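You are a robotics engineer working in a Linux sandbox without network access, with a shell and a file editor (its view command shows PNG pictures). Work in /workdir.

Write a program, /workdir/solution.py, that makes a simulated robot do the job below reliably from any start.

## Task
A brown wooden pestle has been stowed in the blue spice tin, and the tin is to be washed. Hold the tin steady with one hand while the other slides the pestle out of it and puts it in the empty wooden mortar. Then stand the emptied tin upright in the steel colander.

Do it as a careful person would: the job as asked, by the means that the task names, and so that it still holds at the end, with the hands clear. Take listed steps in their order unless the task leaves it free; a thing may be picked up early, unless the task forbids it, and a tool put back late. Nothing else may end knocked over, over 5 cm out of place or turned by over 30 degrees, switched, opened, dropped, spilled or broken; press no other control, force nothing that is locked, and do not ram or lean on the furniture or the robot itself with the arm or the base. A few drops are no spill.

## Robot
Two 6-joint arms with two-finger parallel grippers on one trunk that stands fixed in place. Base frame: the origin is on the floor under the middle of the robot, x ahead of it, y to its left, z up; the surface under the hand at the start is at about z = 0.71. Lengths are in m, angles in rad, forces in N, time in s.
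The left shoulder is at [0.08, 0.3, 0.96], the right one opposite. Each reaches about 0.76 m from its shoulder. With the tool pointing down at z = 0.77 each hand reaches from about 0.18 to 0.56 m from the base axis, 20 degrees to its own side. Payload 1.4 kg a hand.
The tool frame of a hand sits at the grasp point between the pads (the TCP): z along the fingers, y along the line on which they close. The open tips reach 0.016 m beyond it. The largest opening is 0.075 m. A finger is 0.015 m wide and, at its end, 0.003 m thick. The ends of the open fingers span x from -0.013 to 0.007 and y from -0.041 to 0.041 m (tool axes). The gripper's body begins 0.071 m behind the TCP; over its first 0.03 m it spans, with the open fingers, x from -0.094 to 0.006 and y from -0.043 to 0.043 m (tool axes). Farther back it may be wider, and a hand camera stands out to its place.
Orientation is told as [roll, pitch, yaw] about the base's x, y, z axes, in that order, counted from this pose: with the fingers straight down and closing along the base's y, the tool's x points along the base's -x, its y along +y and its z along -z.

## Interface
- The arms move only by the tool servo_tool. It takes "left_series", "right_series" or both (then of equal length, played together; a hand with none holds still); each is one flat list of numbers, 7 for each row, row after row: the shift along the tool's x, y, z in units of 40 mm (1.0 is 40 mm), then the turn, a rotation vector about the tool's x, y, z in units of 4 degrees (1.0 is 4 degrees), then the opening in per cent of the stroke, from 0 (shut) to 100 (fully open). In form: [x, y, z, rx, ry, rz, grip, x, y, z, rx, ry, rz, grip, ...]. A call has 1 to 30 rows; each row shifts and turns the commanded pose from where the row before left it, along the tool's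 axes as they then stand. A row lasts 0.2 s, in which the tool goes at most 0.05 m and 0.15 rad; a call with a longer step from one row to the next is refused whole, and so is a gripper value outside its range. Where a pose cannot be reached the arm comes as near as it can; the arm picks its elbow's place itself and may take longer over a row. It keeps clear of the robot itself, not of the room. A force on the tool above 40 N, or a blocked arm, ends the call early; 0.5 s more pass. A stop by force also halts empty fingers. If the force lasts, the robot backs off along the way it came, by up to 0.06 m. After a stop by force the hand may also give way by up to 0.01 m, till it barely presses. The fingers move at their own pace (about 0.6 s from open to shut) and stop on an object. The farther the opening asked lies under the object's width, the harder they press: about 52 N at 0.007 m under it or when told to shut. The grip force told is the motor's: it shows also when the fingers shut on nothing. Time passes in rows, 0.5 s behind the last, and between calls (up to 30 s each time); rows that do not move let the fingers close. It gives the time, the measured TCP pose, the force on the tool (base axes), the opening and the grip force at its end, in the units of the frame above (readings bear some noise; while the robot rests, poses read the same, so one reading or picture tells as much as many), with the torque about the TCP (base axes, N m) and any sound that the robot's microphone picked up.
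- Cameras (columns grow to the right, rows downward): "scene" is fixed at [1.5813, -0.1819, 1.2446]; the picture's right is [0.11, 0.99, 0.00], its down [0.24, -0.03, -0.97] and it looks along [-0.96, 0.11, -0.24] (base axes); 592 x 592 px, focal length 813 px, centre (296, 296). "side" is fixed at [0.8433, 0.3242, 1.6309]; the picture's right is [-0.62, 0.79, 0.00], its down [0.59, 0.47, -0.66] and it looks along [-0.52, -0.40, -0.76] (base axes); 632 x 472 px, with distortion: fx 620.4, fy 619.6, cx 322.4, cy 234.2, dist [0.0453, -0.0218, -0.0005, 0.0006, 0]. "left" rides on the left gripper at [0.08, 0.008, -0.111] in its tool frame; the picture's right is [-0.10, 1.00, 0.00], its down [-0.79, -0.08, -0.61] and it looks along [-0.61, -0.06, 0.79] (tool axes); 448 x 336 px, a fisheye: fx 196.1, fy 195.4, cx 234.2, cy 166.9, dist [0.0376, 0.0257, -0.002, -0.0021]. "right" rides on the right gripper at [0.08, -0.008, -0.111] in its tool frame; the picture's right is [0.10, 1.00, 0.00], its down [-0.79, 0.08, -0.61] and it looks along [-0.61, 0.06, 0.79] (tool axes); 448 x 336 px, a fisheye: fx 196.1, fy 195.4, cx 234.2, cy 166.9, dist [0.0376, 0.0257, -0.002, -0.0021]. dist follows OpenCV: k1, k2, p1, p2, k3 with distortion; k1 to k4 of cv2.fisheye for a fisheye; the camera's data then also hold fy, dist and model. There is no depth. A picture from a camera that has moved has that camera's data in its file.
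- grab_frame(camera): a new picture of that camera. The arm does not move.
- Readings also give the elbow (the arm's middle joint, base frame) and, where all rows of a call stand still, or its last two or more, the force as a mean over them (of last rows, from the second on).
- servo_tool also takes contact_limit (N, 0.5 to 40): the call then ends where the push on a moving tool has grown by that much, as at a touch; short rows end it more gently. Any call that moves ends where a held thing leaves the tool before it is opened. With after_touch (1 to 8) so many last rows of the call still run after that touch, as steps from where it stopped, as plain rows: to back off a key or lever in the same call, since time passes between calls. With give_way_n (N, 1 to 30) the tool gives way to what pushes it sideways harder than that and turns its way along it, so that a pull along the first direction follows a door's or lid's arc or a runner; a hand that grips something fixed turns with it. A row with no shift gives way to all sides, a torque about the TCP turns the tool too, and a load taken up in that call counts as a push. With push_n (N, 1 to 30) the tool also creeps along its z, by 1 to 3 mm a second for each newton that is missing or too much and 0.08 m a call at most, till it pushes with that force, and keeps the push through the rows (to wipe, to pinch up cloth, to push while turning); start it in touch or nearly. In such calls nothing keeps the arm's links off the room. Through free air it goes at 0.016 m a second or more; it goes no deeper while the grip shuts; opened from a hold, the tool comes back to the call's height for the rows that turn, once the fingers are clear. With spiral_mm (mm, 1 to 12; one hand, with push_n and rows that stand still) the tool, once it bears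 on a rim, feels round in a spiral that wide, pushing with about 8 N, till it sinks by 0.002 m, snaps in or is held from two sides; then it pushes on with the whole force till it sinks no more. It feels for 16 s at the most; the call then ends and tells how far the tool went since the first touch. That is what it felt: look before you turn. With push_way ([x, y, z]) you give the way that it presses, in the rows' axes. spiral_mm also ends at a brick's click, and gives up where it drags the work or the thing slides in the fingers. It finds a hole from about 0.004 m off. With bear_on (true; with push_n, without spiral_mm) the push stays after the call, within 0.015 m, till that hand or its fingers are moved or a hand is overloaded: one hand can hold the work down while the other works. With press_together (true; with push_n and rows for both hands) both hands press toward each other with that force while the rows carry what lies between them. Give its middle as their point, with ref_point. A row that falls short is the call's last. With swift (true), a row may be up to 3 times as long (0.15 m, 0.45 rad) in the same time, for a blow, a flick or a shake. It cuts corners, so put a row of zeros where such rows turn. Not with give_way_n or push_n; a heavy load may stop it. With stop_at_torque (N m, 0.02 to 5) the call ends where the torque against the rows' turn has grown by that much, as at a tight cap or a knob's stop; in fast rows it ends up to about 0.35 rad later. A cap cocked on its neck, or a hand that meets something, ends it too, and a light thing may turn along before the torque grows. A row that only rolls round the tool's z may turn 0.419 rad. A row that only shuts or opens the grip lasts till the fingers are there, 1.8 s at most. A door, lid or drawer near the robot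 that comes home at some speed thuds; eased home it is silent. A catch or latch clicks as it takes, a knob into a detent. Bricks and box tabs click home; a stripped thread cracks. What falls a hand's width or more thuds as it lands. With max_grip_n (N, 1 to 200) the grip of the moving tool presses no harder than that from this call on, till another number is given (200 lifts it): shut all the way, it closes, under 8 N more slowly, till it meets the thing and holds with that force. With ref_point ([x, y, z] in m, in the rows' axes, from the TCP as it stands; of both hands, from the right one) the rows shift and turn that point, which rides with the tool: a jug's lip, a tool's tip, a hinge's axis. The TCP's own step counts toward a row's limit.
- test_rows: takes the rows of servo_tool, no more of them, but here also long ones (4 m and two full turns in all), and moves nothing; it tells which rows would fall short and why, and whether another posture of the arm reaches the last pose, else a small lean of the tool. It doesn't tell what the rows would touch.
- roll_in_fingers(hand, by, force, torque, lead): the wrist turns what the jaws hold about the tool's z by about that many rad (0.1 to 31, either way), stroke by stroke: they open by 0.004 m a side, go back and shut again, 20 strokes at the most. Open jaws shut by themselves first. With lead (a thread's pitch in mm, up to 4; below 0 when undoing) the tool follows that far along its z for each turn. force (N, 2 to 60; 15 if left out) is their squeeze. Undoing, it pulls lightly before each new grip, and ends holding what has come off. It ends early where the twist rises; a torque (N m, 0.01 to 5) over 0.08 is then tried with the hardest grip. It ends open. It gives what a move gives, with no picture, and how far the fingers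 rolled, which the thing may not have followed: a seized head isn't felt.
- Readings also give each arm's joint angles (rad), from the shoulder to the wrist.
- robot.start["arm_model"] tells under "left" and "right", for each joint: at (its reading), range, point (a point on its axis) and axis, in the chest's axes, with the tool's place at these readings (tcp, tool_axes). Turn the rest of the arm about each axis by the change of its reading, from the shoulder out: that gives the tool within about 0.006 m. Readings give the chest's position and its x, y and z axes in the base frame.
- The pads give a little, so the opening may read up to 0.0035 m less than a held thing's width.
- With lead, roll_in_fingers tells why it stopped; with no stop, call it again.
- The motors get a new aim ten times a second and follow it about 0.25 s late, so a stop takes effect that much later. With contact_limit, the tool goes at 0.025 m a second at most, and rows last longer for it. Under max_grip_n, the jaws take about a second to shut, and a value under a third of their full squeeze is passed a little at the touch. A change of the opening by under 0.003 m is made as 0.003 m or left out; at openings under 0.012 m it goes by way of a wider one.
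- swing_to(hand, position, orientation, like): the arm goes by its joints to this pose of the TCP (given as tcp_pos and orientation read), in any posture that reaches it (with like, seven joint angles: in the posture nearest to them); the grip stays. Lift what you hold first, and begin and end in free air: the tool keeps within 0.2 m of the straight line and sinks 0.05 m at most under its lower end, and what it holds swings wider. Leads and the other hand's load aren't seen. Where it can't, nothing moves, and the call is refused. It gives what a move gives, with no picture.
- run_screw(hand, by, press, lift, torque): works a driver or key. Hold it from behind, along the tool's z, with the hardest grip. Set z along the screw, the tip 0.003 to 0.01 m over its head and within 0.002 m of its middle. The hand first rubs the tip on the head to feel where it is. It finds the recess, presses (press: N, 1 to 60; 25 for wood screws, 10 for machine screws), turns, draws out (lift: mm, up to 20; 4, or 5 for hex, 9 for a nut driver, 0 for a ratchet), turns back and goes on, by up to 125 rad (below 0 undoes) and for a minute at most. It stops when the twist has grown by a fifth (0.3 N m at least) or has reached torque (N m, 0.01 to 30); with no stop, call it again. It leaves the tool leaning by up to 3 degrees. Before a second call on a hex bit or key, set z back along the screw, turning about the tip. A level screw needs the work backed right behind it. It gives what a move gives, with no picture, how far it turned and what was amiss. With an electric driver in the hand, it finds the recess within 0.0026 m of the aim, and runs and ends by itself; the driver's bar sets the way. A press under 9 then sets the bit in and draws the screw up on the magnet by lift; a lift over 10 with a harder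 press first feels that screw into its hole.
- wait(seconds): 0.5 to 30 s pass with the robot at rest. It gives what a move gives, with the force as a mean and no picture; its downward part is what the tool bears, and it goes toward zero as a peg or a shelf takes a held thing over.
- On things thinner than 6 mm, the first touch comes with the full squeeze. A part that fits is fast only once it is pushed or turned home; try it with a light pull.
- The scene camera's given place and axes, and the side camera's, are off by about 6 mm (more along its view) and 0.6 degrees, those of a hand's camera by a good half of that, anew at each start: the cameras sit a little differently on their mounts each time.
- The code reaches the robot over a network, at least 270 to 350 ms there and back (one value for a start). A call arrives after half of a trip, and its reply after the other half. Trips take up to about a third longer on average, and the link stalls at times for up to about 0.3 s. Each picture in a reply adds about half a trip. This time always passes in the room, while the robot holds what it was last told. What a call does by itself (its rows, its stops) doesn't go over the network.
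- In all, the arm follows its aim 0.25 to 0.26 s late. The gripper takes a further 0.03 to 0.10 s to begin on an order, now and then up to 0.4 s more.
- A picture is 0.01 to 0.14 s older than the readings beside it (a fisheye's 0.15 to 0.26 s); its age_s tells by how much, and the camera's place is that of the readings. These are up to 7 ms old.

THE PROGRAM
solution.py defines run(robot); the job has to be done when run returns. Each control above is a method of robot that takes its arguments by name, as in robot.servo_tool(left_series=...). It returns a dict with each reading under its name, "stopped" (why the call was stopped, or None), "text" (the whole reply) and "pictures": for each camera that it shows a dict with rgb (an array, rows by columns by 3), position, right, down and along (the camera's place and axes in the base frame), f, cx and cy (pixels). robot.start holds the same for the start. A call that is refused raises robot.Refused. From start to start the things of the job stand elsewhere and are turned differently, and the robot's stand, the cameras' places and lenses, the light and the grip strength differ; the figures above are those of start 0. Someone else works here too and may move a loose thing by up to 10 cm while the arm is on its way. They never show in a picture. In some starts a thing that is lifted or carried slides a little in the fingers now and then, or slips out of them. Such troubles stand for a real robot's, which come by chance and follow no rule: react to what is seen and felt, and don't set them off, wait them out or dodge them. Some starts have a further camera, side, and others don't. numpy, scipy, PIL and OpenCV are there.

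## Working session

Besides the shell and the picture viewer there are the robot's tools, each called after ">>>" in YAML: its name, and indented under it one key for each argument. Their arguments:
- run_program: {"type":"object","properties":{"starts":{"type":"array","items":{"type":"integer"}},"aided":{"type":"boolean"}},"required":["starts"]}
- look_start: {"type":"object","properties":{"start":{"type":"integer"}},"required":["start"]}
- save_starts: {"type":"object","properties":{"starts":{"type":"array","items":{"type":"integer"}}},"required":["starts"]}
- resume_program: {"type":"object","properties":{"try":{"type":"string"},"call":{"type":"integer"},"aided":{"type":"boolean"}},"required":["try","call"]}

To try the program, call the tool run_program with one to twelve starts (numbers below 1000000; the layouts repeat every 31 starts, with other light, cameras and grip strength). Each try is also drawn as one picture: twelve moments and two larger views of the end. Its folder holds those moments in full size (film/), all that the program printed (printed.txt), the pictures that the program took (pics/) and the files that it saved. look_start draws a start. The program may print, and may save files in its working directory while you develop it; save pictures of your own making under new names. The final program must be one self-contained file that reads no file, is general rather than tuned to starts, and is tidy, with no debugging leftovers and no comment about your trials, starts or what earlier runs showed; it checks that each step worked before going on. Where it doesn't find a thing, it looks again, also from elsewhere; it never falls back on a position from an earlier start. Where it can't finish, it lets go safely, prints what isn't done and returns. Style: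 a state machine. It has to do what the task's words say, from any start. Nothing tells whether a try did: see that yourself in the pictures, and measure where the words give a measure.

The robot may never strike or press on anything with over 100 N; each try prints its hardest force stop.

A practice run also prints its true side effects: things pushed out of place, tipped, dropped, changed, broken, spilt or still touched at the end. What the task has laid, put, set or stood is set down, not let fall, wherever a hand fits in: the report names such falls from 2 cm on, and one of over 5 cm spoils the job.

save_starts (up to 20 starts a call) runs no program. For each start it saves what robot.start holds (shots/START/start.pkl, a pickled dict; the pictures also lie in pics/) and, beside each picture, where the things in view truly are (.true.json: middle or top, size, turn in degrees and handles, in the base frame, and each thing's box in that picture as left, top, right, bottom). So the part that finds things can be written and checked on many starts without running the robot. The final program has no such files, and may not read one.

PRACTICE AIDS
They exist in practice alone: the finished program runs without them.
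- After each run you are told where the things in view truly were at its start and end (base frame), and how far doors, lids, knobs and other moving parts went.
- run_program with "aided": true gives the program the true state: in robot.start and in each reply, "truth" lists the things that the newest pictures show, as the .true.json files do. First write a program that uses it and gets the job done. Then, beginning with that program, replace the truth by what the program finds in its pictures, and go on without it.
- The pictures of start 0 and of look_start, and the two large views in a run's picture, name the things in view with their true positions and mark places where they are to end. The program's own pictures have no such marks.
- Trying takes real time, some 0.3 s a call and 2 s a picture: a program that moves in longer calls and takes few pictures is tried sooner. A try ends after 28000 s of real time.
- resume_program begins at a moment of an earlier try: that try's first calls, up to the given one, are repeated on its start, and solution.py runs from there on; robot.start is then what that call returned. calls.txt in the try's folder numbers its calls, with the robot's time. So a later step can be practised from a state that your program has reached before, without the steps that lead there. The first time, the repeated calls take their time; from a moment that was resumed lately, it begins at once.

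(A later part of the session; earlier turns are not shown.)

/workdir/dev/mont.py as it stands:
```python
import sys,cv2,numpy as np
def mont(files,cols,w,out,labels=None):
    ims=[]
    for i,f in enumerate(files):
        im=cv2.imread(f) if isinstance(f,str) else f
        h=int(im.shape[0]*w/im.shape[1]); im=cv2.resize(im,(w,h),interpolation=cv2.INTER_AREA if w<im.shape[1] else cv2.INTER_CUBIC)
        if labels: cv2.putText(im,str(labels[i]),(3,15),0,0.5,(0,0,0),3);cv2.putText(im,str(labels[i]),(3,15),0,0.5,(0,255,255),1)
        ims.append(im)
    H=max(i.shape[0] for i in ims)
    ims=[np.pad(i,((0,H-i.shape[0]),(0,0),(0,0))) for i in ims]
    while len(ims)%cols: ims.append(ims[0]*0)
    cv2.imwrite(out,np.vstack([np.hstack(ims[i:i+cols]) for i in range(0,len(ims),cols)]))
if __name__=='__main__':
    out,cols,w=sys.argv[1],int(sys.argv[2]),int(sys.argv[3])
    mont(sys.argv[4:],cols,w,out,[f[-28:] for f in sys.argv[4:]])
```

View /workdir/dev/m1.png

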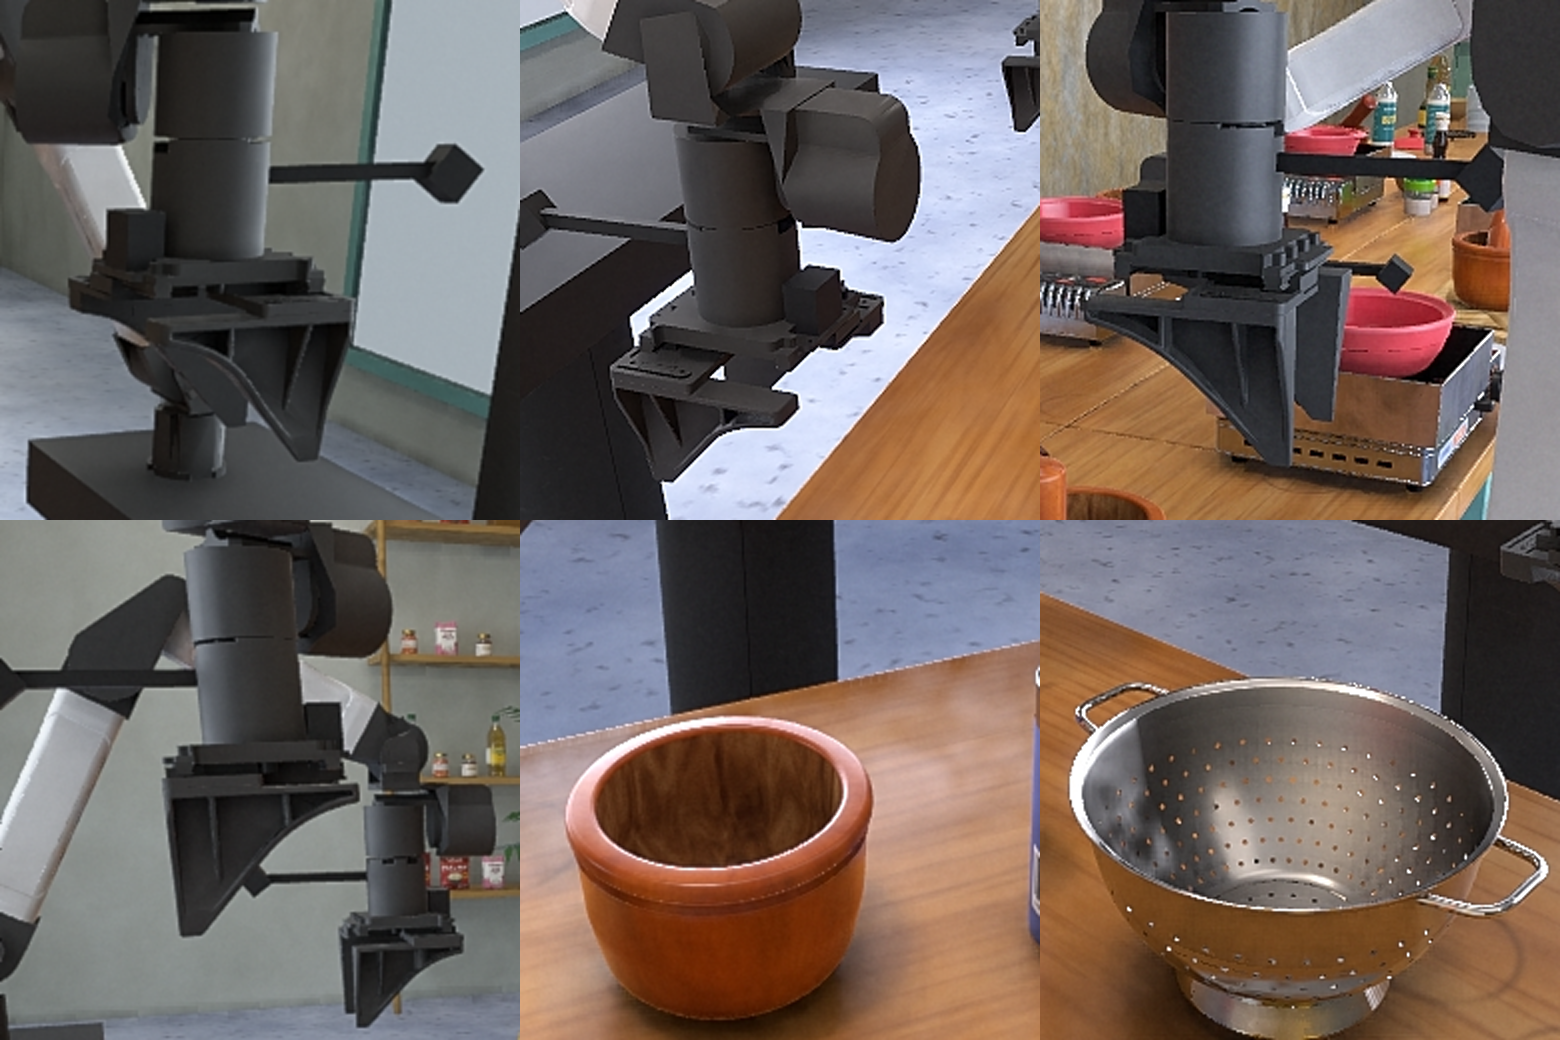

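View /workdir/dev/m2.png

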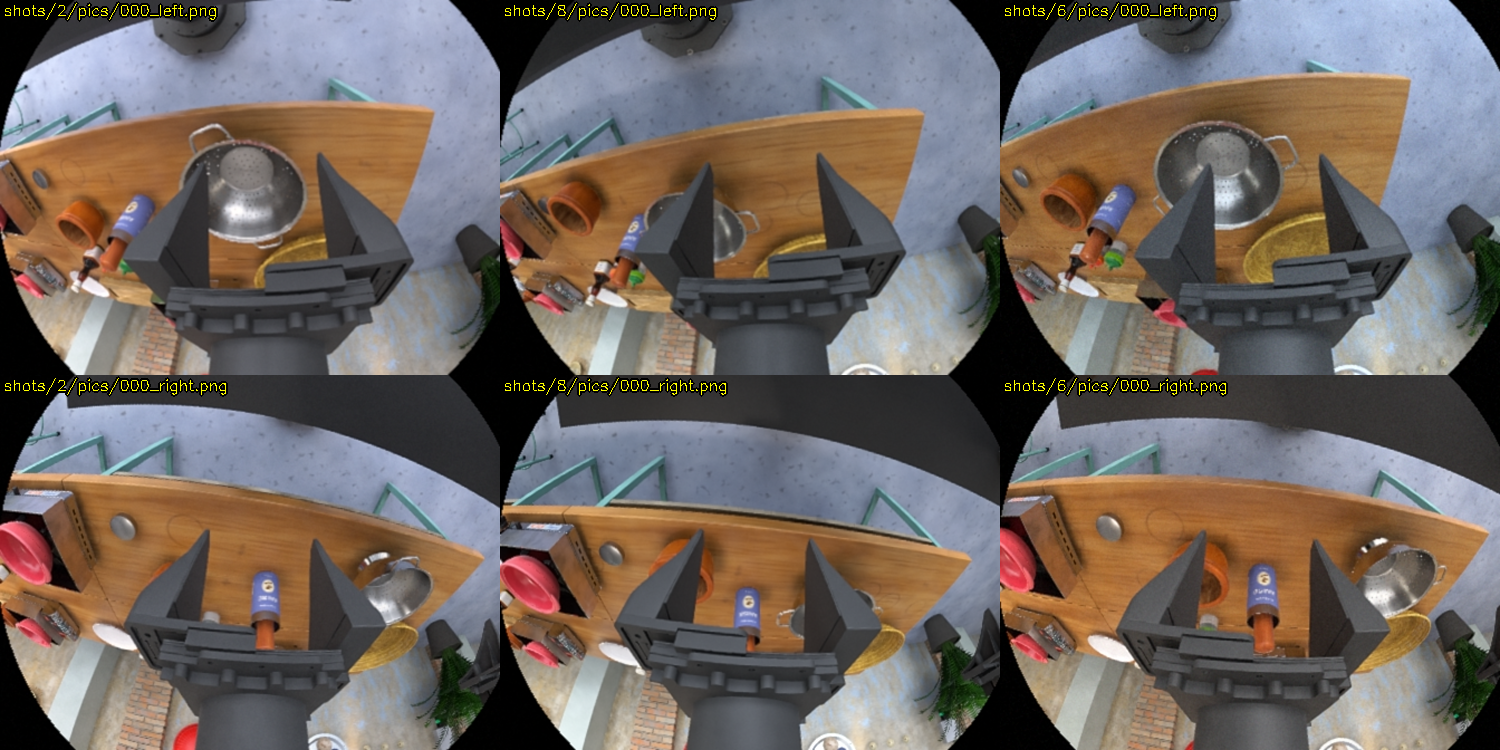

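```bash
cd /workdir; cat > dev/base.py <<'E'
import numpy as np, cv2, pickle, time
from scipy.spatial.transform import Rotation as Rot
R0=np.diag([-1.,1,-1])
def pose(r,h):
    return np.array(r[h+'_tcp_pos']),Rot.from_euler('xyz',r[h+'_orientation']).as_matrix()@R0
def aim(az,pitch,roll=0):
    az,pitch,roll=np.radians([az,pitch,roll])
    z=np.array([np.cos(az)*np.cos(pitch),np.sin(az)*np.cos(pitch),-np.sin(pitch)])
    y=np.array([-np.sin(az),np.cos(az),0])
    return np.c_[np.cross(y,z),y,z]@Rot.from_rotvec([0,0,roll]).as_matrix()
def rows(p0,Ra,p1,Rb,g,step=0.03,turn=0.12):
    rv=Rot.from_matrix(Ra.T@Rb).as_rotvec()
    n=int(max(1,np.ceil(np.linalg.norm(p1-p0)/step),np.ceil(np.linalg.norm(rv)/turn)))
    out=[];R=Ra
    for i in range(n):
        out+=list(R.T@(p1-p0)/n/0.04)+list(np.degrees(rv)/n/4)+[g]
        R=R@Rot.from_rotvec(rv/n).as_matrix()
    return [float(x) for x in out]
LOG=[]
def log(tag,r):
    LOG.append((tag,r)); pickle.dump(LOG,open('log.pkl','wb'))
def thing(r,n):
    for t in r.get('truth',[]):
        if t['name']==n: return t
E
cat dev/base.py > solution.py; cat >> solution.py <<'E'
def run(robot):
    r=robot.start; log('start',r)
    print([k for k in r]); print([m for m in dir(robot) if not m.startswith('_')])
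    tin=np.array(thing(r,'anise tin')['centre'])
    cmd={h:pose(r,h) for h in('left','right')}
    def go(h,p,R,g=100,**k):
        p=np.array(p,float)
        t=time.time()
        r=robot.servo_tool(**{h+'_series':rows(*cmd[h],p,R,g)},**k); cmd[h]=(p,R)
        q,S=pose(r,h)
        print(h,'t',r['clock'],'err',np.round((q-p)*1000,1),np.round(np.degrees(Rot.from_matrix(S@R.T).as_rotvec()),1),'F',r[h+'_wrist_force'],r['stopped'],list(r['pictures']),round(time.time()-t,1))
        log('go',r); return r
    r=go('left',[0.40,0.28,1.02],aim(-10,60)); print(r['text'])
    for i in range(2): r=go('left',*cmd['left'])
    R=aim(-15,20); d=R[:,2]
    P=np.array([tin[0],tin[1],0.85])
    r=go('left',P-0.10*d+[0,0,0.10],R)
    r=go('left',P-0.07*d,R)
    for i in range(5): r=go('left',cmd['left'][0]+0.002*R[:,1],R)
    for i in range(5): r=go('left',cmd['left'][0]-0.002*R[:,1],R)
    r=robot.grab_frame(camera='left'); print(r['text'],list(r)); log('grab',r)
    r=go('right',[0.40,-0.28,1.02],aim(10,60))
    R=aim(70,10); d=R[:,2]
    P=np.array([tin[0],tin[1],0.91])
    print(robot.test_rows(right_series=rows(*cmd['right'],P-0.07*d+[0,0,0.05],R,100))['text'])
    r=go('right',P-0.07*d+[0,0,0.05],R)
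    r=go('right',P-0.07*d,R)
    for c in('left','right','scene','side'): log('grab',robot.grab_frame(camera=c))
    r=robot.wait(seconds=1); print(r['text'])
E
```

```text
(no output)
```

>>> run_program:
  starts: [0]
  aided: true

```text
start 0: the program ran to its end; ended at 31 s after 25 calls; force stops 0; side effects: none; picture: runs/003_start0/film.png
truly, at the start (base frame, m): anise tin middle [0.54, -0.045, 0.79], turned -90.0 degrees; wooden pestle middle [0.54, -0.045, 0.826], turned -90.0 degrees; wooden mortar middle [0.514, -0.242, 0.761], turned 46.0 degrees; colander middle [0.443, 0.179, 0.772], turned -178.0 degrees; tin lid middle [0.42, -0.445, 0.72], turned -90.0 degrees; jar lid middle [0.765, -0.287, 0.785], turned -20.0 degrees; bottle cap middle [0.774, -0.387, 0.902], turned -90.0 degrees; sugar jar middle [0.764, -0.287, 0.746], turned -20.0 degrees; jar lid middle [0.769, -0.198, 0.785], turned -80.0 degrees; fish sauce bottle middle [0.774, -0.387, 0.81], turned -90.0 degrees; salt jar middle [0.769, -0.197, 0.746], turned -80.0 degrees; wind guard middle [0.45, -0.715, 0.809], turned -90.0 degrees; clay pot middle [0.445, -0.735, 0.844], turned -115.0 degrees
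truly, at the end (base frame, m): anise tin middle [0.54, -0.045, 0.79], turned -90.0 degrees; wooden pestle middle [0.54, -0.045, 0.826], turned -90.0 degrees; wooden mortar middle [0.514, -0.242, 0.761], turned 46.0 degrees; colander middle [0.443, 0.179, 0.772], turned -178.0 degrees; jar lid middle [0.769, -0.198, 0.785], turned -80.0 degrees; salt jar middle [0.769, -0.197, 0.746], turned -80.0 degrees; jar lid middle [0.765, -0.287, 0.785], turned -20.0 degrees; sugar jar middle [0.764, -0.287, 0.746], turned -20.0 degrees; bottle cap middle [0.774, -0.387, 0.902], turned -90.0 degrees; tin lid middle [0.42, -0.445, 0.72], turned -90.0 degrees; fish sauce bottle middle [0.774, -0.387, 0.81], turned -90.0 degrees
.005, 0.468, 0.0, 1.627, 1.044, 1.578, -0.005]
right_elbow: [0.1988, -0.299, 1.1962]
left joints allow a turn about the tool's z of: [1.92, -2.269]
chest position: [-0.0001, -0.0, 0.9601]
chest axes: [[1.0, 0.0, 0.0], [0.0, 1.0, 0.0], [0.0, 0.0, 1.0]]
left t 2.8 err [ 0.7  2.5 -1.6] [0.1 0.7 0.8] F [1.3, 0.2, 0.1] None [] 0.7
left t 3.9 err [ 0.7  2.5 -1.6] [0.1 0.7 0.8] F [1.3, 2.0, 0.1] None [] 0.8
left t 7.0 err [-0.3  2.  -1. ] [-0.2  0.7 -0.1] F [-3.2, 4.2, -0.6] None [] 2.1
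left t 8.7 err [-0.7 -1.6  3.2] [-0.3  0.   0.3] F [-4.6, 3.1, 2.8] None [] 1.6
left t 9.7 err [-0.3 -3.2  3.7] [-0.5 -0.2  0.2] F [-2.4, 0.3, 0.7] None [] 0.8
left t 10.8 err [-0.1 -2.7  2.5] [-0.4  0.   0.2] F [-0.1, -1.5, 0.5] None [] 0.8
left t 11.9 err [-0.7 -2.2  0.4] [-0.1  0.3  0.2] F [1.1, -1.9, -0.3] None [] 0.8
left t 13.0 err [ 0.1 -2.6 -0.2] [-0.1  0.3  0.2] F [0.7, -2.5, 0.4] None [] 0.9
left t 14.1 err [ 0.1 -1.9 -1.4] [-0.   0.3  0.2] F [1.1, -3.2, -1.0] None [] 1.0
left t 15.2 err [-0.2 -0.6 -1.3] [-0.   0.3  0.1] F [1.0, -1.3, -0.6] None [] 0.8
left t 16.2 err [-0.   1.  -1.5] [-0.   0.3  0.1] F [0.8, -0.1, 0.4] None [] 0.9
left t 17.3 err [-0.4  1.6 -1.5] [ 0.   0.4 -0.1] F [-3.0, 4.0, 1.2] None [] 0.8
left t 18.4 err [-0.4  2.7 -1.3] [-0.   0.3 -0.1] F [-0.1, 1.2, 0.1] None [] 0.9
left t 19.4 err [0.3 1.5 1.2] [-0.2  0.  -0.1] F [-3.0, 4.3, 1.0] None [] 1.1
taken ['stopped', 'text', 'taken', 'truth', 'pictures']
right t 21.8 err [-1.2 -2.3 -0.7] [-0.2  0.5 -0.7] F [5.2, -0.6, 2.8] None [] 1.5
every row is in reach
right t 25.5 err [-0.4 -3.4 -0.5] [-0.2  0.4 -0.8] F [-5.5, -1.6, -0.2] None [] 2.4
right t 26.7 err [ 2.7 -1.8  5.9] [-0.1 -0.5 -0.7] F [1.8, -1.0, 3.2] None [] 1.5
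clock: 30.8
left_tcp_pos: [0.4766, -0.0274, 0.8755]
left_orientation: [-0.014, -1.223, -0.253]
left_wrist_force: [-1.2, 1.8, 1.3]
left_mean force: [-1.31, 2.64, 1.06]
left_torque: [0.01, -0.02, -0.06]
left_grip_width: 0.0749
left_grasp_force: 0.0
left_joint angles: [0.801, 0.559, 0.0, 2.056, -0.646, 2.07, 0.204]
left_elbow: [0.171, 0.1849, 1.184]
right_tcp_pos: [0.5188, -0.1113, 0.9278]
right_orientation: [-0.04, -1.398, 1.25]
right_wrist_force: [0.0, -0.9, 2.8]
right_mean force: [0.25, -0.48, 2.01]
right_torque: [-0.01, 0.05, -0.06]
right_grip_width: 0.0749
right_grasp_force: 0.0
right_joint angles: [0.105, 0.497, 0.0, 2.03, -0.586, 0.497, -0.335]
right_elbow: [0.2049, -0.285, 1.1921]
chest position: [-0.0001, -0.0, 0.9601]
chest axes: [[1.0, 0.0, 0.0], [0.0, 1.0, 0.0], [0.0, 0.0, 1.0]]
```

```bash
cd /workdir; ls runs/003_start0 runs/003_start0/*/; head -c 900 runs/003_start0/printed.txt; cat runs/003_start0/calls.txt | cut -c1-150 | head -8; python3 dev/mont.py dev/m1.png 2 700 runs/003_start0/pics/02[1-4]*.png
```

```text
runs/003_start0:
calls.txt
film
film.png
log.pkl
pics
printed.txt
solution.py

runs/003_start0/film/:
00_0s.png
01_7s.png
02_7s.png
03_13s.png
04_13s.png
05_18s.png
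06_18s.png
07_25s.png
08_25s.png
09_28s.png
10_28s.png
11_31s.png

runs/003_start0/pics/:
000_left.json
000_left.png
000_right.json
000_right.png
000_scene.json
000_scene.png
000_side.json
000_side.png
019_left.json
019_left.png
025_left.json
025_left.png
026_right.json
026_right.png
027_scene.json
027_scene.png
028_side.json
028_side.png
['stopped', 'text', 'clock', 'left_tcp_pos', 'left_orientation', 'left_wrist_force', 'left_torque', 'left_grip_width', 'left_grasp_force', 'left_joint angles', 'left_elbow', 'right_tcp_pos', 'right_orientation', 'right_wrist_force', 'right_torque', 'right_grip_width', 'right_grasp_force', 'right_joint angles', 'right_elbow', 'chest position', 'chest axes', 'truth', 'pictures', 'arm_model']
['Refused', 'start']
left t 1.8 err [ 0.7  2.7 -1.7] [0.1 0.8 0.8] F [-1.9, 0.2, -0.8] None [] 1.5
clock: 1.8
left_tcp_pos: [0.4007, 0.2827, 1.0183]
left_orientation: [0.0, -0.51, -0.16]
left_wrist_force: [-1.9, 0.2, -0.8]
left_torque: [0.02, -0.03, 0.09]
left_grip_width: 0.0749
left_grasp_force: 0.2
left_joint angles: [0.035, -0.031, 0.0, 1.74, 0.925, 1.51, -0.11]
left_elbow: [0.072, 0.3, 1.224]
right_tcp_pos: [0.398, -0.2996, 0.8848]
right_orientation: [-0.007, -0.003, 0.011]
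right_wrist_force: [0.0,1 1.8 s servo_tool
2 2.8 s servo_tool
3 3.9 s servo_tool
4 7.0 s servo_tool
5 8.7 s servo_tool
6 9.7 s servo_tool
7 10.8 s servo_tool
8 11.9 s servo_tool[ WARN:0@0.009] global loadsave.cpp:275 findDecoder imread_('runs/003_start0/pics/02[1-4]*.png'): can't open/read file: check file path/integrity
Traceback (most recent call last):
  File "/workdir/dev/mont.py", line 15, in <module>
    mont(sys.argv[4:],cols,w,out,[f[-28:] for f in sys.argv[4:]])
    ~~~~^^^^^^^^^^^^^^^^^^^^^^^^^^^^^^^^^^^^^^^^^^^^^^^^^^^^^^^^^
  File "/workdir/dev/mont.py", line 6, in mont
    h=int(im.shape[0]*w/im.shape[1]); im=cv2.resize(im,(w,h),interpolation=cv2.INTER_AREA if w<im.shape[1] else cv2.INTER_CUBIC)
          ^^^^^^^^
AttributeError: 'NoneType' object has no attribute 'shape'
```

```bash
cd /workdir; python3 dev/mont.py dev/m1.png 2 700 runs/003_start0/pics/02[5-8]*.png
```

```text
(no output)
```

View /workdir/dev/m1.png

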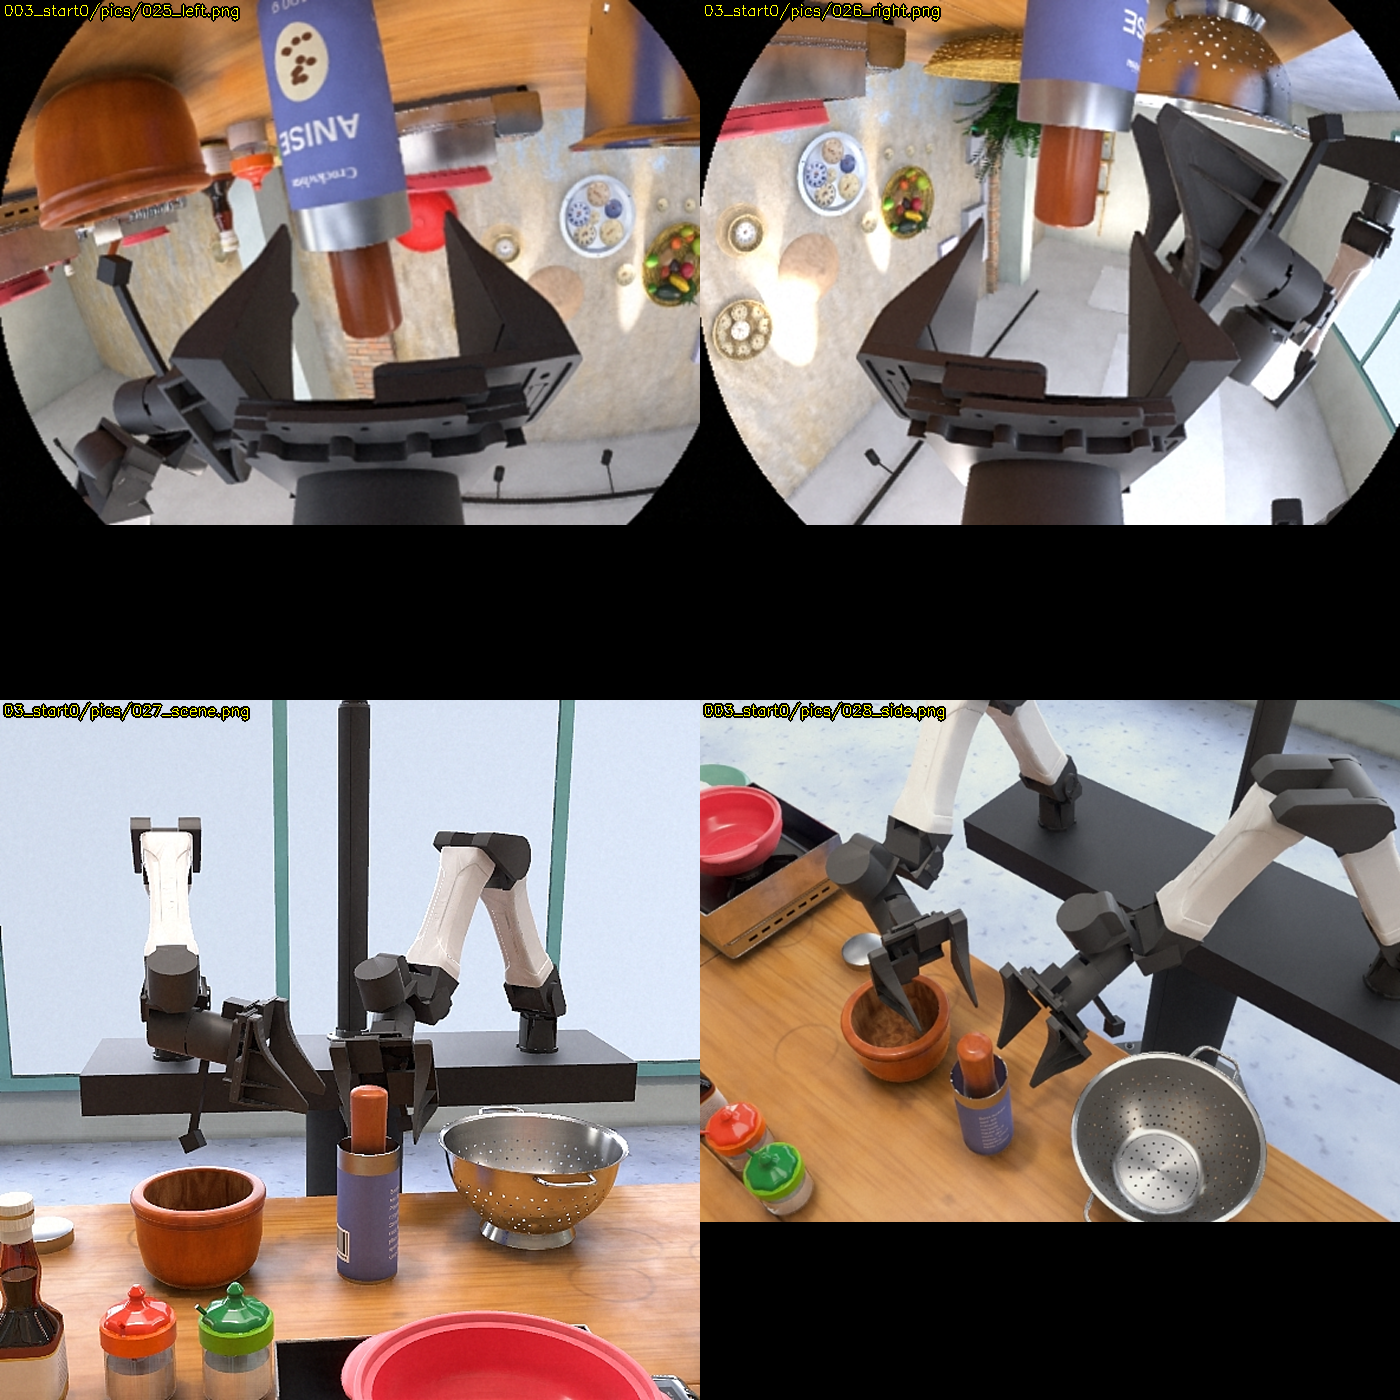

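```bash
cd /workdir; cp dev/base.py solution.py; cat >> solution.py <<'E'
def run(robot):
    r=robot.start
    cmd={h:pose(r,h) for h in('left','right')}
    def go(h,p,R,g=100,**k):
        p=np.array(p,float)
        r=robot.servo_tool(**{h+'_series':rows(*cmd[h],p,R,g)},**k); cmd[h]=(p,R)
        return r
    P=np.array([0.52,0,1.0])
    go('left',[0.40,0.28,1.02],aim(-10,60))
    go('right',[0.40,-0.28,1.1],aim(20,30))
    r=go('left',P,aim(-25,20)); print(r['left_tcp_pos'])
    for pitch in (10,25):
      for dz in (0.06,0.075,0.09,0.105):
        s=''
        for az in (35,45,55,65,75,85,95):
            R=aim(az,pitch); Q=P+[0,0,dz]; A=Q-0.12*R[:,2]
            t=robot.test_rows(right_series=rows(*cmd['right'],A,R,90,1,3)+rows(A,R,Q,R,90,0.01))['text']
            s+=' ok' if 'every' in t else ' NO'
            if az==35 and dz==0.06: print(t)
        print(pitch,dz,s)
    for c in('scene','side','right'): log('grab',robot.grab_frame(camera=c))
E
cat > dev/cam.py <<'E'
import numpy as np,cv2,json,pickle,glob
def project(c,P):
    P=np.asarray(P,float)
    q=(P-c['position'])@np.array([c['right'],c['down'],c['along']]).T
    d=c.get('dist'); 
    if c.get('model')=='fisheye':
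        r=np.hypot(q[...,0],q[...,1])+1e-12; t=np.arctan2(r,q[...,2]); t2=t*t
        s=t*(1+t2*(d[0]+t2*(d[1]+t2*(d[2]+t2*d[3]))))/r
        x,y=q[...,0]*s,q[...,1]*s
    else:
        x,y=q[...,0]/q[...,2],q[...,1]/q[...,2]
        if d is not None:
            r2=x*x+y*y;k=1+r2*(d[0]+r2*(d[1]+r2*d[4]))
            x,y=x*k+2*d[2]*x*y+d[3]*(r2+2*x*x),y*k+d[2]*(r2+2*y*y)+2*d[3]*x*y
    return np.stack([c['f']*x+c['cx'],c.get('fy',c['f'])*y+c['cy']],-1)
def circle(xy,r,z,n=90):
    a=np.linspace(0,2*np.pi,n); return np.c_[xy[0]+r*np.cos(a),xy[1]+r*np.sin(a),np.full(n,z)]
def start(s):
    d=pickle.load(open(f'/workdir/shots/{s}/start.pkl','rb')); th={}
    for f in glob.glob(f'/workdir/shots/{s}/pics/*.true.json'):
        for t in json.load(open(f))['things']: th[t['name']]=t
    return d,th
def overlay(c,curves,k=4,pad=20,box=None,col=(0,255,0),shift=(0,0)):
    uv=[project(c,P)+shift for P in curves]
    if box is None:
        A=np.vstack(uv); lo=np.maximum(A.min(0)-pad,0).astype(int); hi=(A.max(0)+pad).astype(int)
    else: lo,hi=np.array(box[:2]),np.array(box[2:])
    im=cv2.resize(c['rgb'][lo[1]:hi[1],lo[0]:hi[0],::-1],None,fx=k,fy=k,interpolation=cv2.INTER_CUBIC)
    for u in uv:
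        for p in (u-lo+0.5)*k-0.5: cv2.circle(im,(int(p[0]),int(p[1])),1,col,-1)
    return im
E
python3 - <<'E'
import sys; sys.path.insert(0,'dev')
from cam import *; from mont import mont
for s in range(40):
    d,th=start(s)
    print(s,[ (n[-6:],round(d['pictures']['scene']['f']/np.linalg.norm(d['pictures']['scene']['position']-th[n]['centre']))) for n in('anise tin','wooden mortar','colander')],end='; ')
E
```

```text
0 [('se tin', 711), ('mortar', 693), ('lander', 633)]; 1 [('se tin', 910), ('mortar', 905), ('lander', 695)]; 2 [('se tin', 558), ('mortar', 463), ('lander', 663)]; 3 [('se tin', 737), ('mortar', 585), ('lander', 843)]; 4 [('se tin', 530), ('mortar', 465), ('lander', 519)]; 5 [('se tin', 869), ('mortar', 992), ('lander', 659)]; 6 [('se tin', 618), ('mortar', 687), ('lander', 524)]; 7 [('se tin', 644), ('mortar', 524), ('lander', 558)]; 8 [('se tin', 653), ('mortar', 564), ('lander', 716)]; 9 [('se tin', 626), ('mortar', 817), ('lander', 501)]; 10 [('se tin', 772), ('mortar', 664), ('lander', 958)]; 11 [('se tin', 641), ('mortar', 776), ('lander', 548)]; 12 [('se tin', 614), ('mortar', 767), ('lander', 491)]; 13 [('se tin', 718), ('mortar', 677), ('lander', 647)]; 14 [('se tin', 787), ('mortar', 763), ('lander', 696)]; 15 [('se tin', 679), ('mortar', 567), ('lander', 824)]; 16 [('se tin', 557), ('mortar', 666), ('lander', 487)]; 17 [('se tin', 708), ('mortar', 824), ('lander', 550)]; 18 [('se tin', 568), ('mortar', 470), ('lander', 728)]; 19 [('se tin', 693), ('mortar', 678), ('lander', 649)]; 20 [('se tin', 539), ('mortar', 503), ('lander', 495)]; 21 [('se tin', 688), ('mortar', 545), ('lander', 836)]; 22 [('se tin', 733), ('mortar', 953), ('lander', 552)]; 23 [('se tin', 673), ('mortar', 605), ('lander', 645)]; 24 [('se tin', 526), ('mortar', 463),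 ('lander', 543)]; 25 [('se tin', 498), ('mortar', 465), ('lander', 494)]; 26 [('se tin', 619), ('mortar', 542), ('lander', 570)]; 27 [('se tin', 601), ('mortar', 509), ('lander', 742)]; 28 [('se tin', 765), ('mortar', 977), ('lander', 600)]; 29 [('se tin', 753), ('mortar', 747), ('lander', 656)]; 30 [('se tin', 760), ('mortar', 643), ('lander', 1024)]; 31 [('se tin', 759), ('mortar', 625), ('lander', 899)]; 32 [('se tin', 760), ('mortar', 642), ('lander', 908)]; 33 [('se tin', 583), ('mortar', 475), ('lander', 735)]; 34 [('se tin', 707), ('mortar', 871), ('lander', 581)]; 35 [('se tin', 557), ('mortar', 479), ('lander', 595)]; 36 [('se tin', 858), ('mortar', 840), ('lander', 690)]; 37 [('se tin', 699), ('mortar', 628), ('lander', 672)]; 38 [('se tin', 821), ('mortar', 910), ('lander', 584)]; 39 [('se tin', 678), ('mortar', 547), ('lander', 792)]; 
```

>>> run_program:
  starts: [1]
  aided: true

```text
start 1: the program ran to its end; ended at 27 s after 62 calls; force stops 0; side effects: none; picture: runs/004_start1/film.png
truly, at the start (base frame, m): anise tin middle [0.674, 0.0, 0.79], turned -90.0 degrees; wooden pestle middle [0.674, 0.0, 0.826], turned -90.0 degrees; wooden mortar middle [0.611, -0.189, 0.761], turned 62.0 degrees; colander middle [0.511, 0.244, 0.772], turned -99.0 degrees; tin lid middle [0.554, -0.4, 0.72], turned -90.0 degrees; wind guard middle [0.5, -0.715, 0.809], turned -90.0 degrees; clay pot middle [0.495, -0.735, 0.844], turned -115.0 degrees
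truly, at the end (base frame, m): anise tin middle [0.674, 0.0, 0.79], turned -90.0 degrees; wooden pestle middle [0.674, 0.0, 0.826], turned -90.0 degrees; wooden mortar middle [0.611, -0.189, 0.761], turned 62.0 degrees; colander middle [0.511, 0.244, 0.772], turned -99.0 degrees; tin lid middle [0.554, -0.4, 0.72], turned -90.0 degrees
[0.517, 0.003, 0.9985]
every row is in reach
10 0.06  ok ok ok ok ok ok NO
10 0.075  NO ok ok ok ok ok NO
10 0.09  NO ok ok ok ok ok NO
10 0.105  NO ok ok ok ok ok NO
right hand would fall short: row 8, 9, 10, 11, 12, 13, 14 (row 8: the arm would meet the other arm; short by 0.003 m and 0.0 rad; another posture of the arm reaches the last pose)
25 0.06  NO ok ok ok ok ok NO
25 0.075  NO ok ok ok ok ok NO
25 0.09  NO ok ok ok ok NO NO
25 0.105  NO ok ok ok ok NO NO
```

```bash
cd /workdir; python3 - <<'E'
import sys; sys.path.insert(0,'dev')
from cam import *; from mont import mont
ims=[]
T=0.71
def show(s,cam,n,prof,shift=(0,0)):
    d,th=start(s); c=d['pictures'][cam]; xy=th[n]['centre'][:2]
    cur=[circle(xy,r,T+z,60) for r,z in prof]
    A=np.vstack([project(c,P) for P in cur]); m=(A.min(0)+A.max(0))/2; w=int((A.max(0)-A.min(0)).max()/2+14)
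    box=np.maximum(np.r_[m-w,m+w].astype(int),0)
    ims.append(overlay(c,cur,k=520/(2*w),box=box,shift=shift))
tin=[(0.036,0),(0.036,0.14),(0.036,0.16),(0.019,0.215)]
mor=[(0.077,0.095),(0.06,0.102),(0.05,0.0)]
col=[(0.118,0.118),(0.05,0.025),(0.055,0)]
show(1,'scene','anise tin',tin);show(5,'scene','anise tin',tin);show(9,'side','anise tin',tin)
show(1,'scene','wooden mortar',mor);show(38,'scene','wooden mortar',mor);show(3,'side','wooden mortar',mor)
show(30,'scene','colander',col);show(19,'scene','colander',col);show(7,'side','colander',col)
mont(ims,3,520,'dev/m1.png')
E
```

```text
(no output)
```

View /workdir/dev/m1.png

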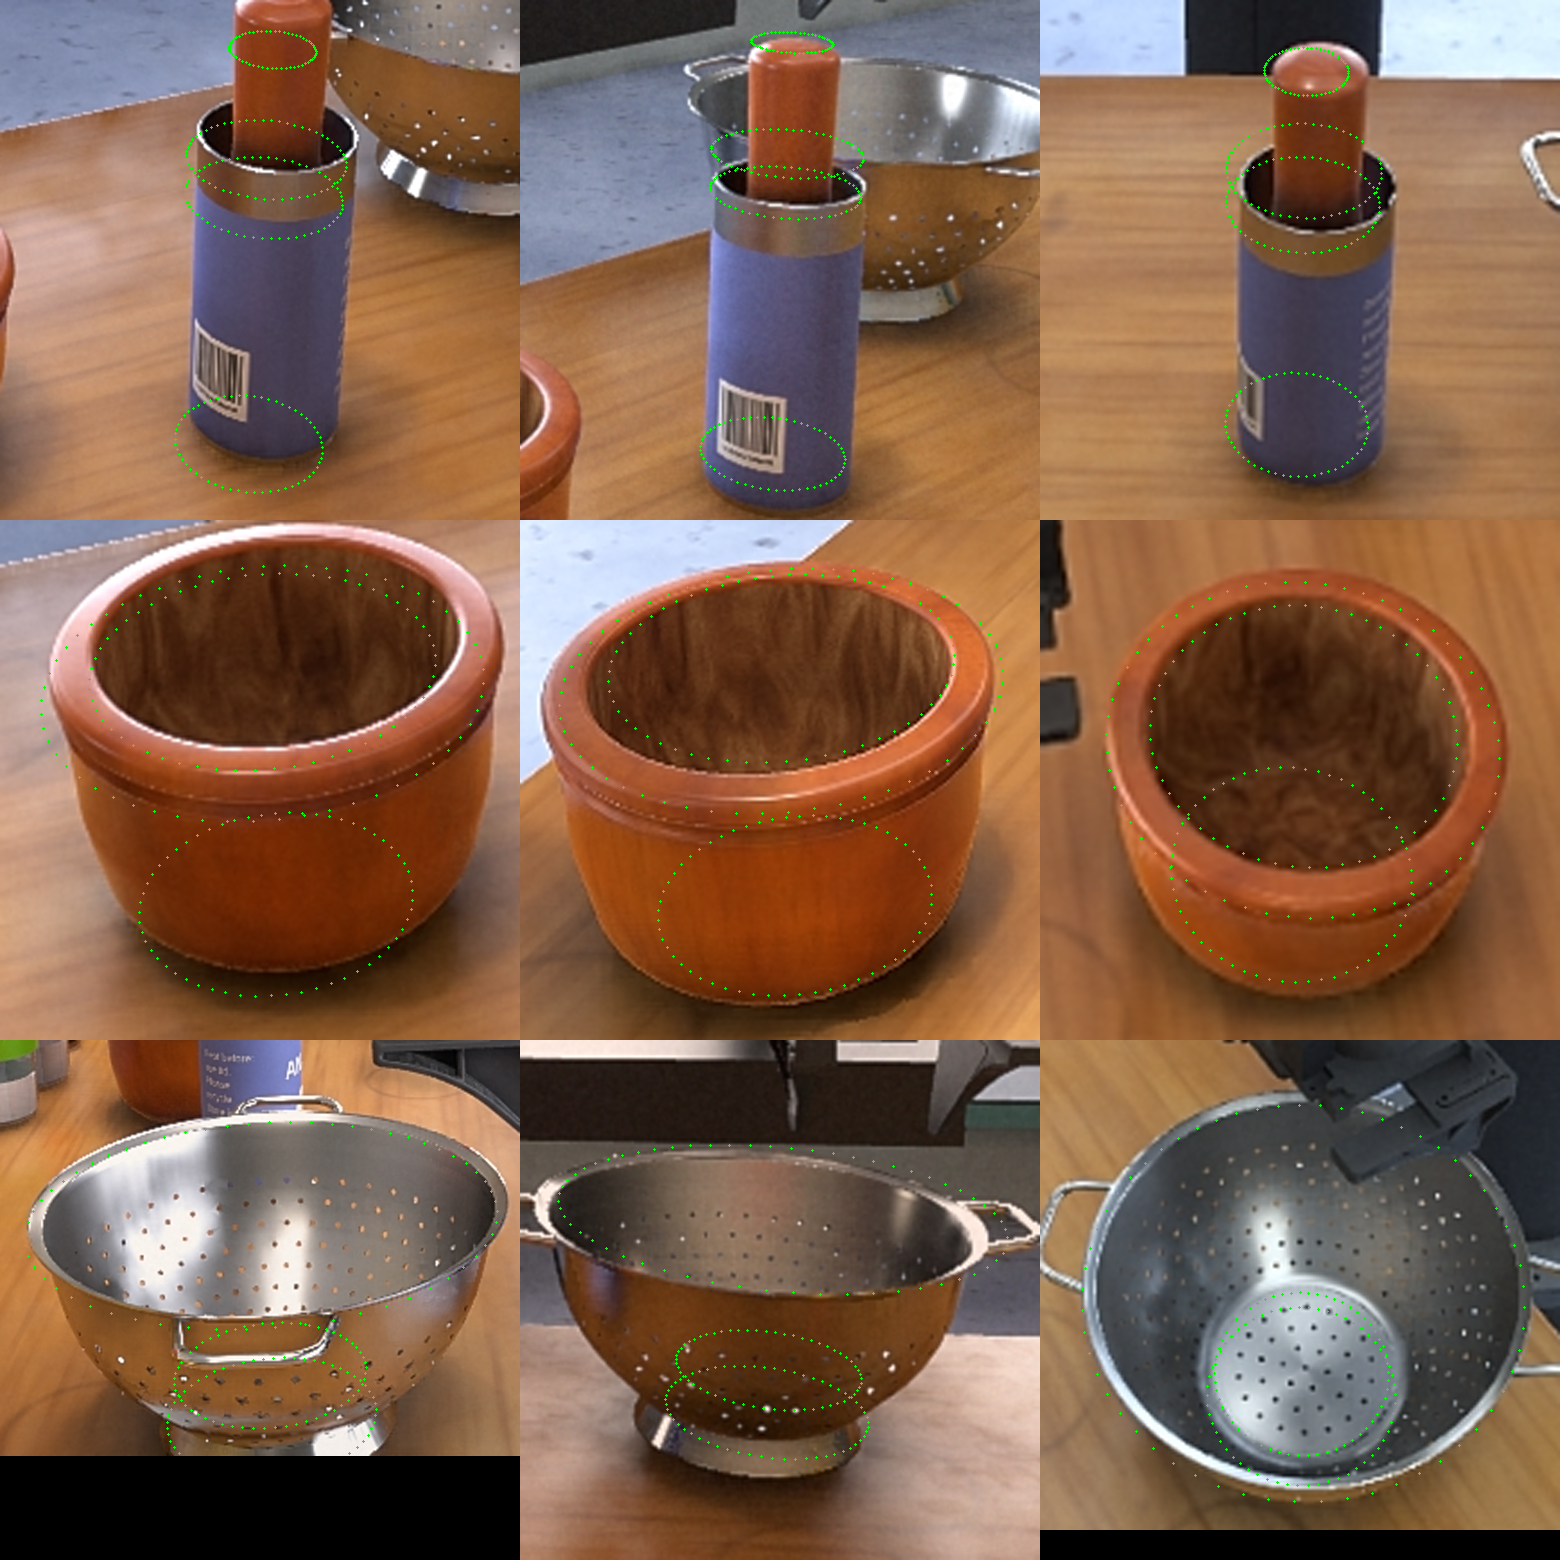

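```bash
cd /workdir; python3 - <<'E'
import sys; sys.path.insert(0,'dev')
from cam import *
T=0.71
out={}
def samp(c,P):
    uv=np.round(project(c,P)).astype(int); h,w=c['rgb'].shape[:2]
    ok=(uv[:,0]>=0)&(uv[:,0]<w)&(uv[:,1]>=0)&(uv[:,1]<h)
    if ok.sum()<5: return None
    return np.median(c['rgb'][uv[ok,1],uv[ok,0]].astype(float),0)
rng=np.random.default_rng(0)
for s in range(40):
    d,th=start(s)
    for cn in('scene','side','left','right'):
        c=d['pictures'][cn]
        def ax(n,z0,z1): xy=th[n]['centre'][:2]; return np.c_[xy[0]+rng.uniform(-.01,.01,60),xy[1]+rng.uniform(-.01,.01,60),T+rng.uniform(z0,z1,60)]
        S={'table':np.c_[rng.uniform(.45,.75,400),rng.uniform(-.45,.45,400),np.full(400,T)]}
        if cn in('scene','side'):
            S.update(tin=ax('anise tin',.03,.09),pestle=ax('wooden pestle',.17,.2),mortar_in=ax('wooden mortar',.1,.105),col=ax('colander',.12,.125))
        if cn=='scene': S['mortar']=ax('wooden mortar',.02,.03)
        if cn in('left','right'):
            S['grip']=np.array(c['position'])+0.05*(np.array(c['along'])*np.cos(.75)+np.array(c['down'])*np.sin(.75))+rng.uniform(-.003,.003,(50,3))
        for k,P in S.items():
            m=samp(c,P)
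            if m is not None: out.setdefault((k,cn),[]).append(m)
for k in sorted(out):
    m=np.array(out[k])+8; u=np.log(m[:,0]/m[:,1]); v=np.log(m[:,2]/m[:,1]); L=m.mean(1)-8
    q=[0,10,50,90,100]
    print(k,'u',np.percentile(u,q).round(2),'v',np.percentile(v,q).round(2),'L',np.percentile(L,q).round())
E
```

```text
('col', 'scene') u [-0.04  0.02  0.07  0.12  0.28] v [-0.18 -0.14 -0.07 -0.02  0.06] L [ 90.  96. 117. 148. 202.]
('col', 'side') u [-0.05  0.    0.06  0.11  0.13] v [-0.15 -0.11 -0.05  0.01  0.04] L [ 35.  91. 126. 180. 248.]
('grip', 'left') u [-0.09 -0.07 -0.03  0.    0.03] v [-0.01  0.    0.06  0.1   0.14] L [ 63.  75.  91. 112. 130.]
('grip', 'right') u [-0.11 -0.06 -0.04  0.    0.02] v [-0.02  0.    0.06  0.1   0.14] L [ 70.  75.  93. 102. 109.]
('mortar', 'scene') u [-0.09  0.06  0.82  0.94  0.99] v [-1.67 -1.52 -1.29  0.23  0.38] L [ 42.  45.  56. 102. 159.]
('mortar_in', 'scene') u [0.4  0.48 0.59 0.67 0.74] v [-0.81 -0.75 -0.66 -0.53 -0.28] L [27. 32. 45. 56. 74.]
('mortar_in', 'side') u [0.38 0.49 0.54 0.62 0.7 ] v [-0.83 -0.7  -0.64 -0.56 -0.45] L [25. 34. 44. 55. 71.]
('pestle', 'scene') u [0.49 0.69 0.75 0.79 0.85] v [-0.93 -0.87 -0.73 -0.62 -0.55] L [ 47.  55.  64.  80. 100.]
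('pestle', 'side') u [0.62 0.66 0.74 0.8  0.84] v [-1.1  -1.03 -0.89 -0.77 -0.47] L [ 43.  53.  66.  86. 113.]
('table', 'left') u [0.11 0.17 0.28 0.38 0.42] v [-0.55 -0.48 -0.35 -0.2  -0.13] L [ 60.  78.  94. 106. 115.]
('table', 'right') u [0.07 0.2  0.34 0.42 0.47] v [-0.58 -0.52 -0.44 -0.37 -0.21] L [ 68.  76.  91. 112. 118.]
('table', 'scene') u [0.18 0.28 0.35 0.41 0.43] v [-0.57 -0.5  -0.39 -0.3  -0.15] L [ 85.  92. 105. 129. 154.]
('table', 'side') u [0.22 0.32 0.36 0.39 0.44] v [-0.6  -0.52 -0.45 -0.38 -0.31] L [ 83.  94. 109. 130. 142.]
('tin', 'scene') u [-0.1  -0.01  0.07  0.16  0.24] v [-0.17  0.17  0.26  0.33  0.4 ] L [ 59.  66.  82. 107. 116.]
('tin', 'side') u [-0.08 -0.03  0.06  0.15  0.32] v [-0.28  0.18  0.28  0.39  0.45] L [ 63.  67.  86. 116. 136.]
```

```bash
cd /workdir; cat > dev/cls.py <<'E'
import sys; sys.path.insert(0,'dev')
from cam import *; from mont import mont
def ramp(x,a,b): return np.clip((x-a)/(b-a),0,1)
def classes(rgb):
    L=np.log(cv2.GaussianBlur(rgb.astype(np.float32),(0,0),0.8)+8)
    u,v=L[...,0]-L[...,1],L[...,2]-L[...,1]
    blue=ramp(v,0.08,0.22)*ramp(u+v,0.10,0.26)*ramp(u,0.45,0.3)
    brown=ramp(u,0.44,0.62)*ramp(v,-0.2,-0.35)
    steel=ramp(abs(u-0.05),0.22,0.12)*ramp(abs(v+0.03),0.25,0.12)
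    return blue,brown,steel
if __name__=='__main__':
    ims=[]
    for s,cn in [(19,'scene'),(25,'scene'),(6,'scene'),(15,'scene'),(11,'side'),(2,'side'),(8,'right'),(0,'right')]:
        d,th=start(s); rgb=d['pictures'][cn]['rgb']; b,r,g=classes(rgb)
        ims+=[rgb[...,::-1],(np.dstack([b,g*0.6,r])*255).astype(np.uint8)]
    mont(ims,4,400,'dev/m1.png')
E
python3 dev/cls.py
```

```text
(no output)
```

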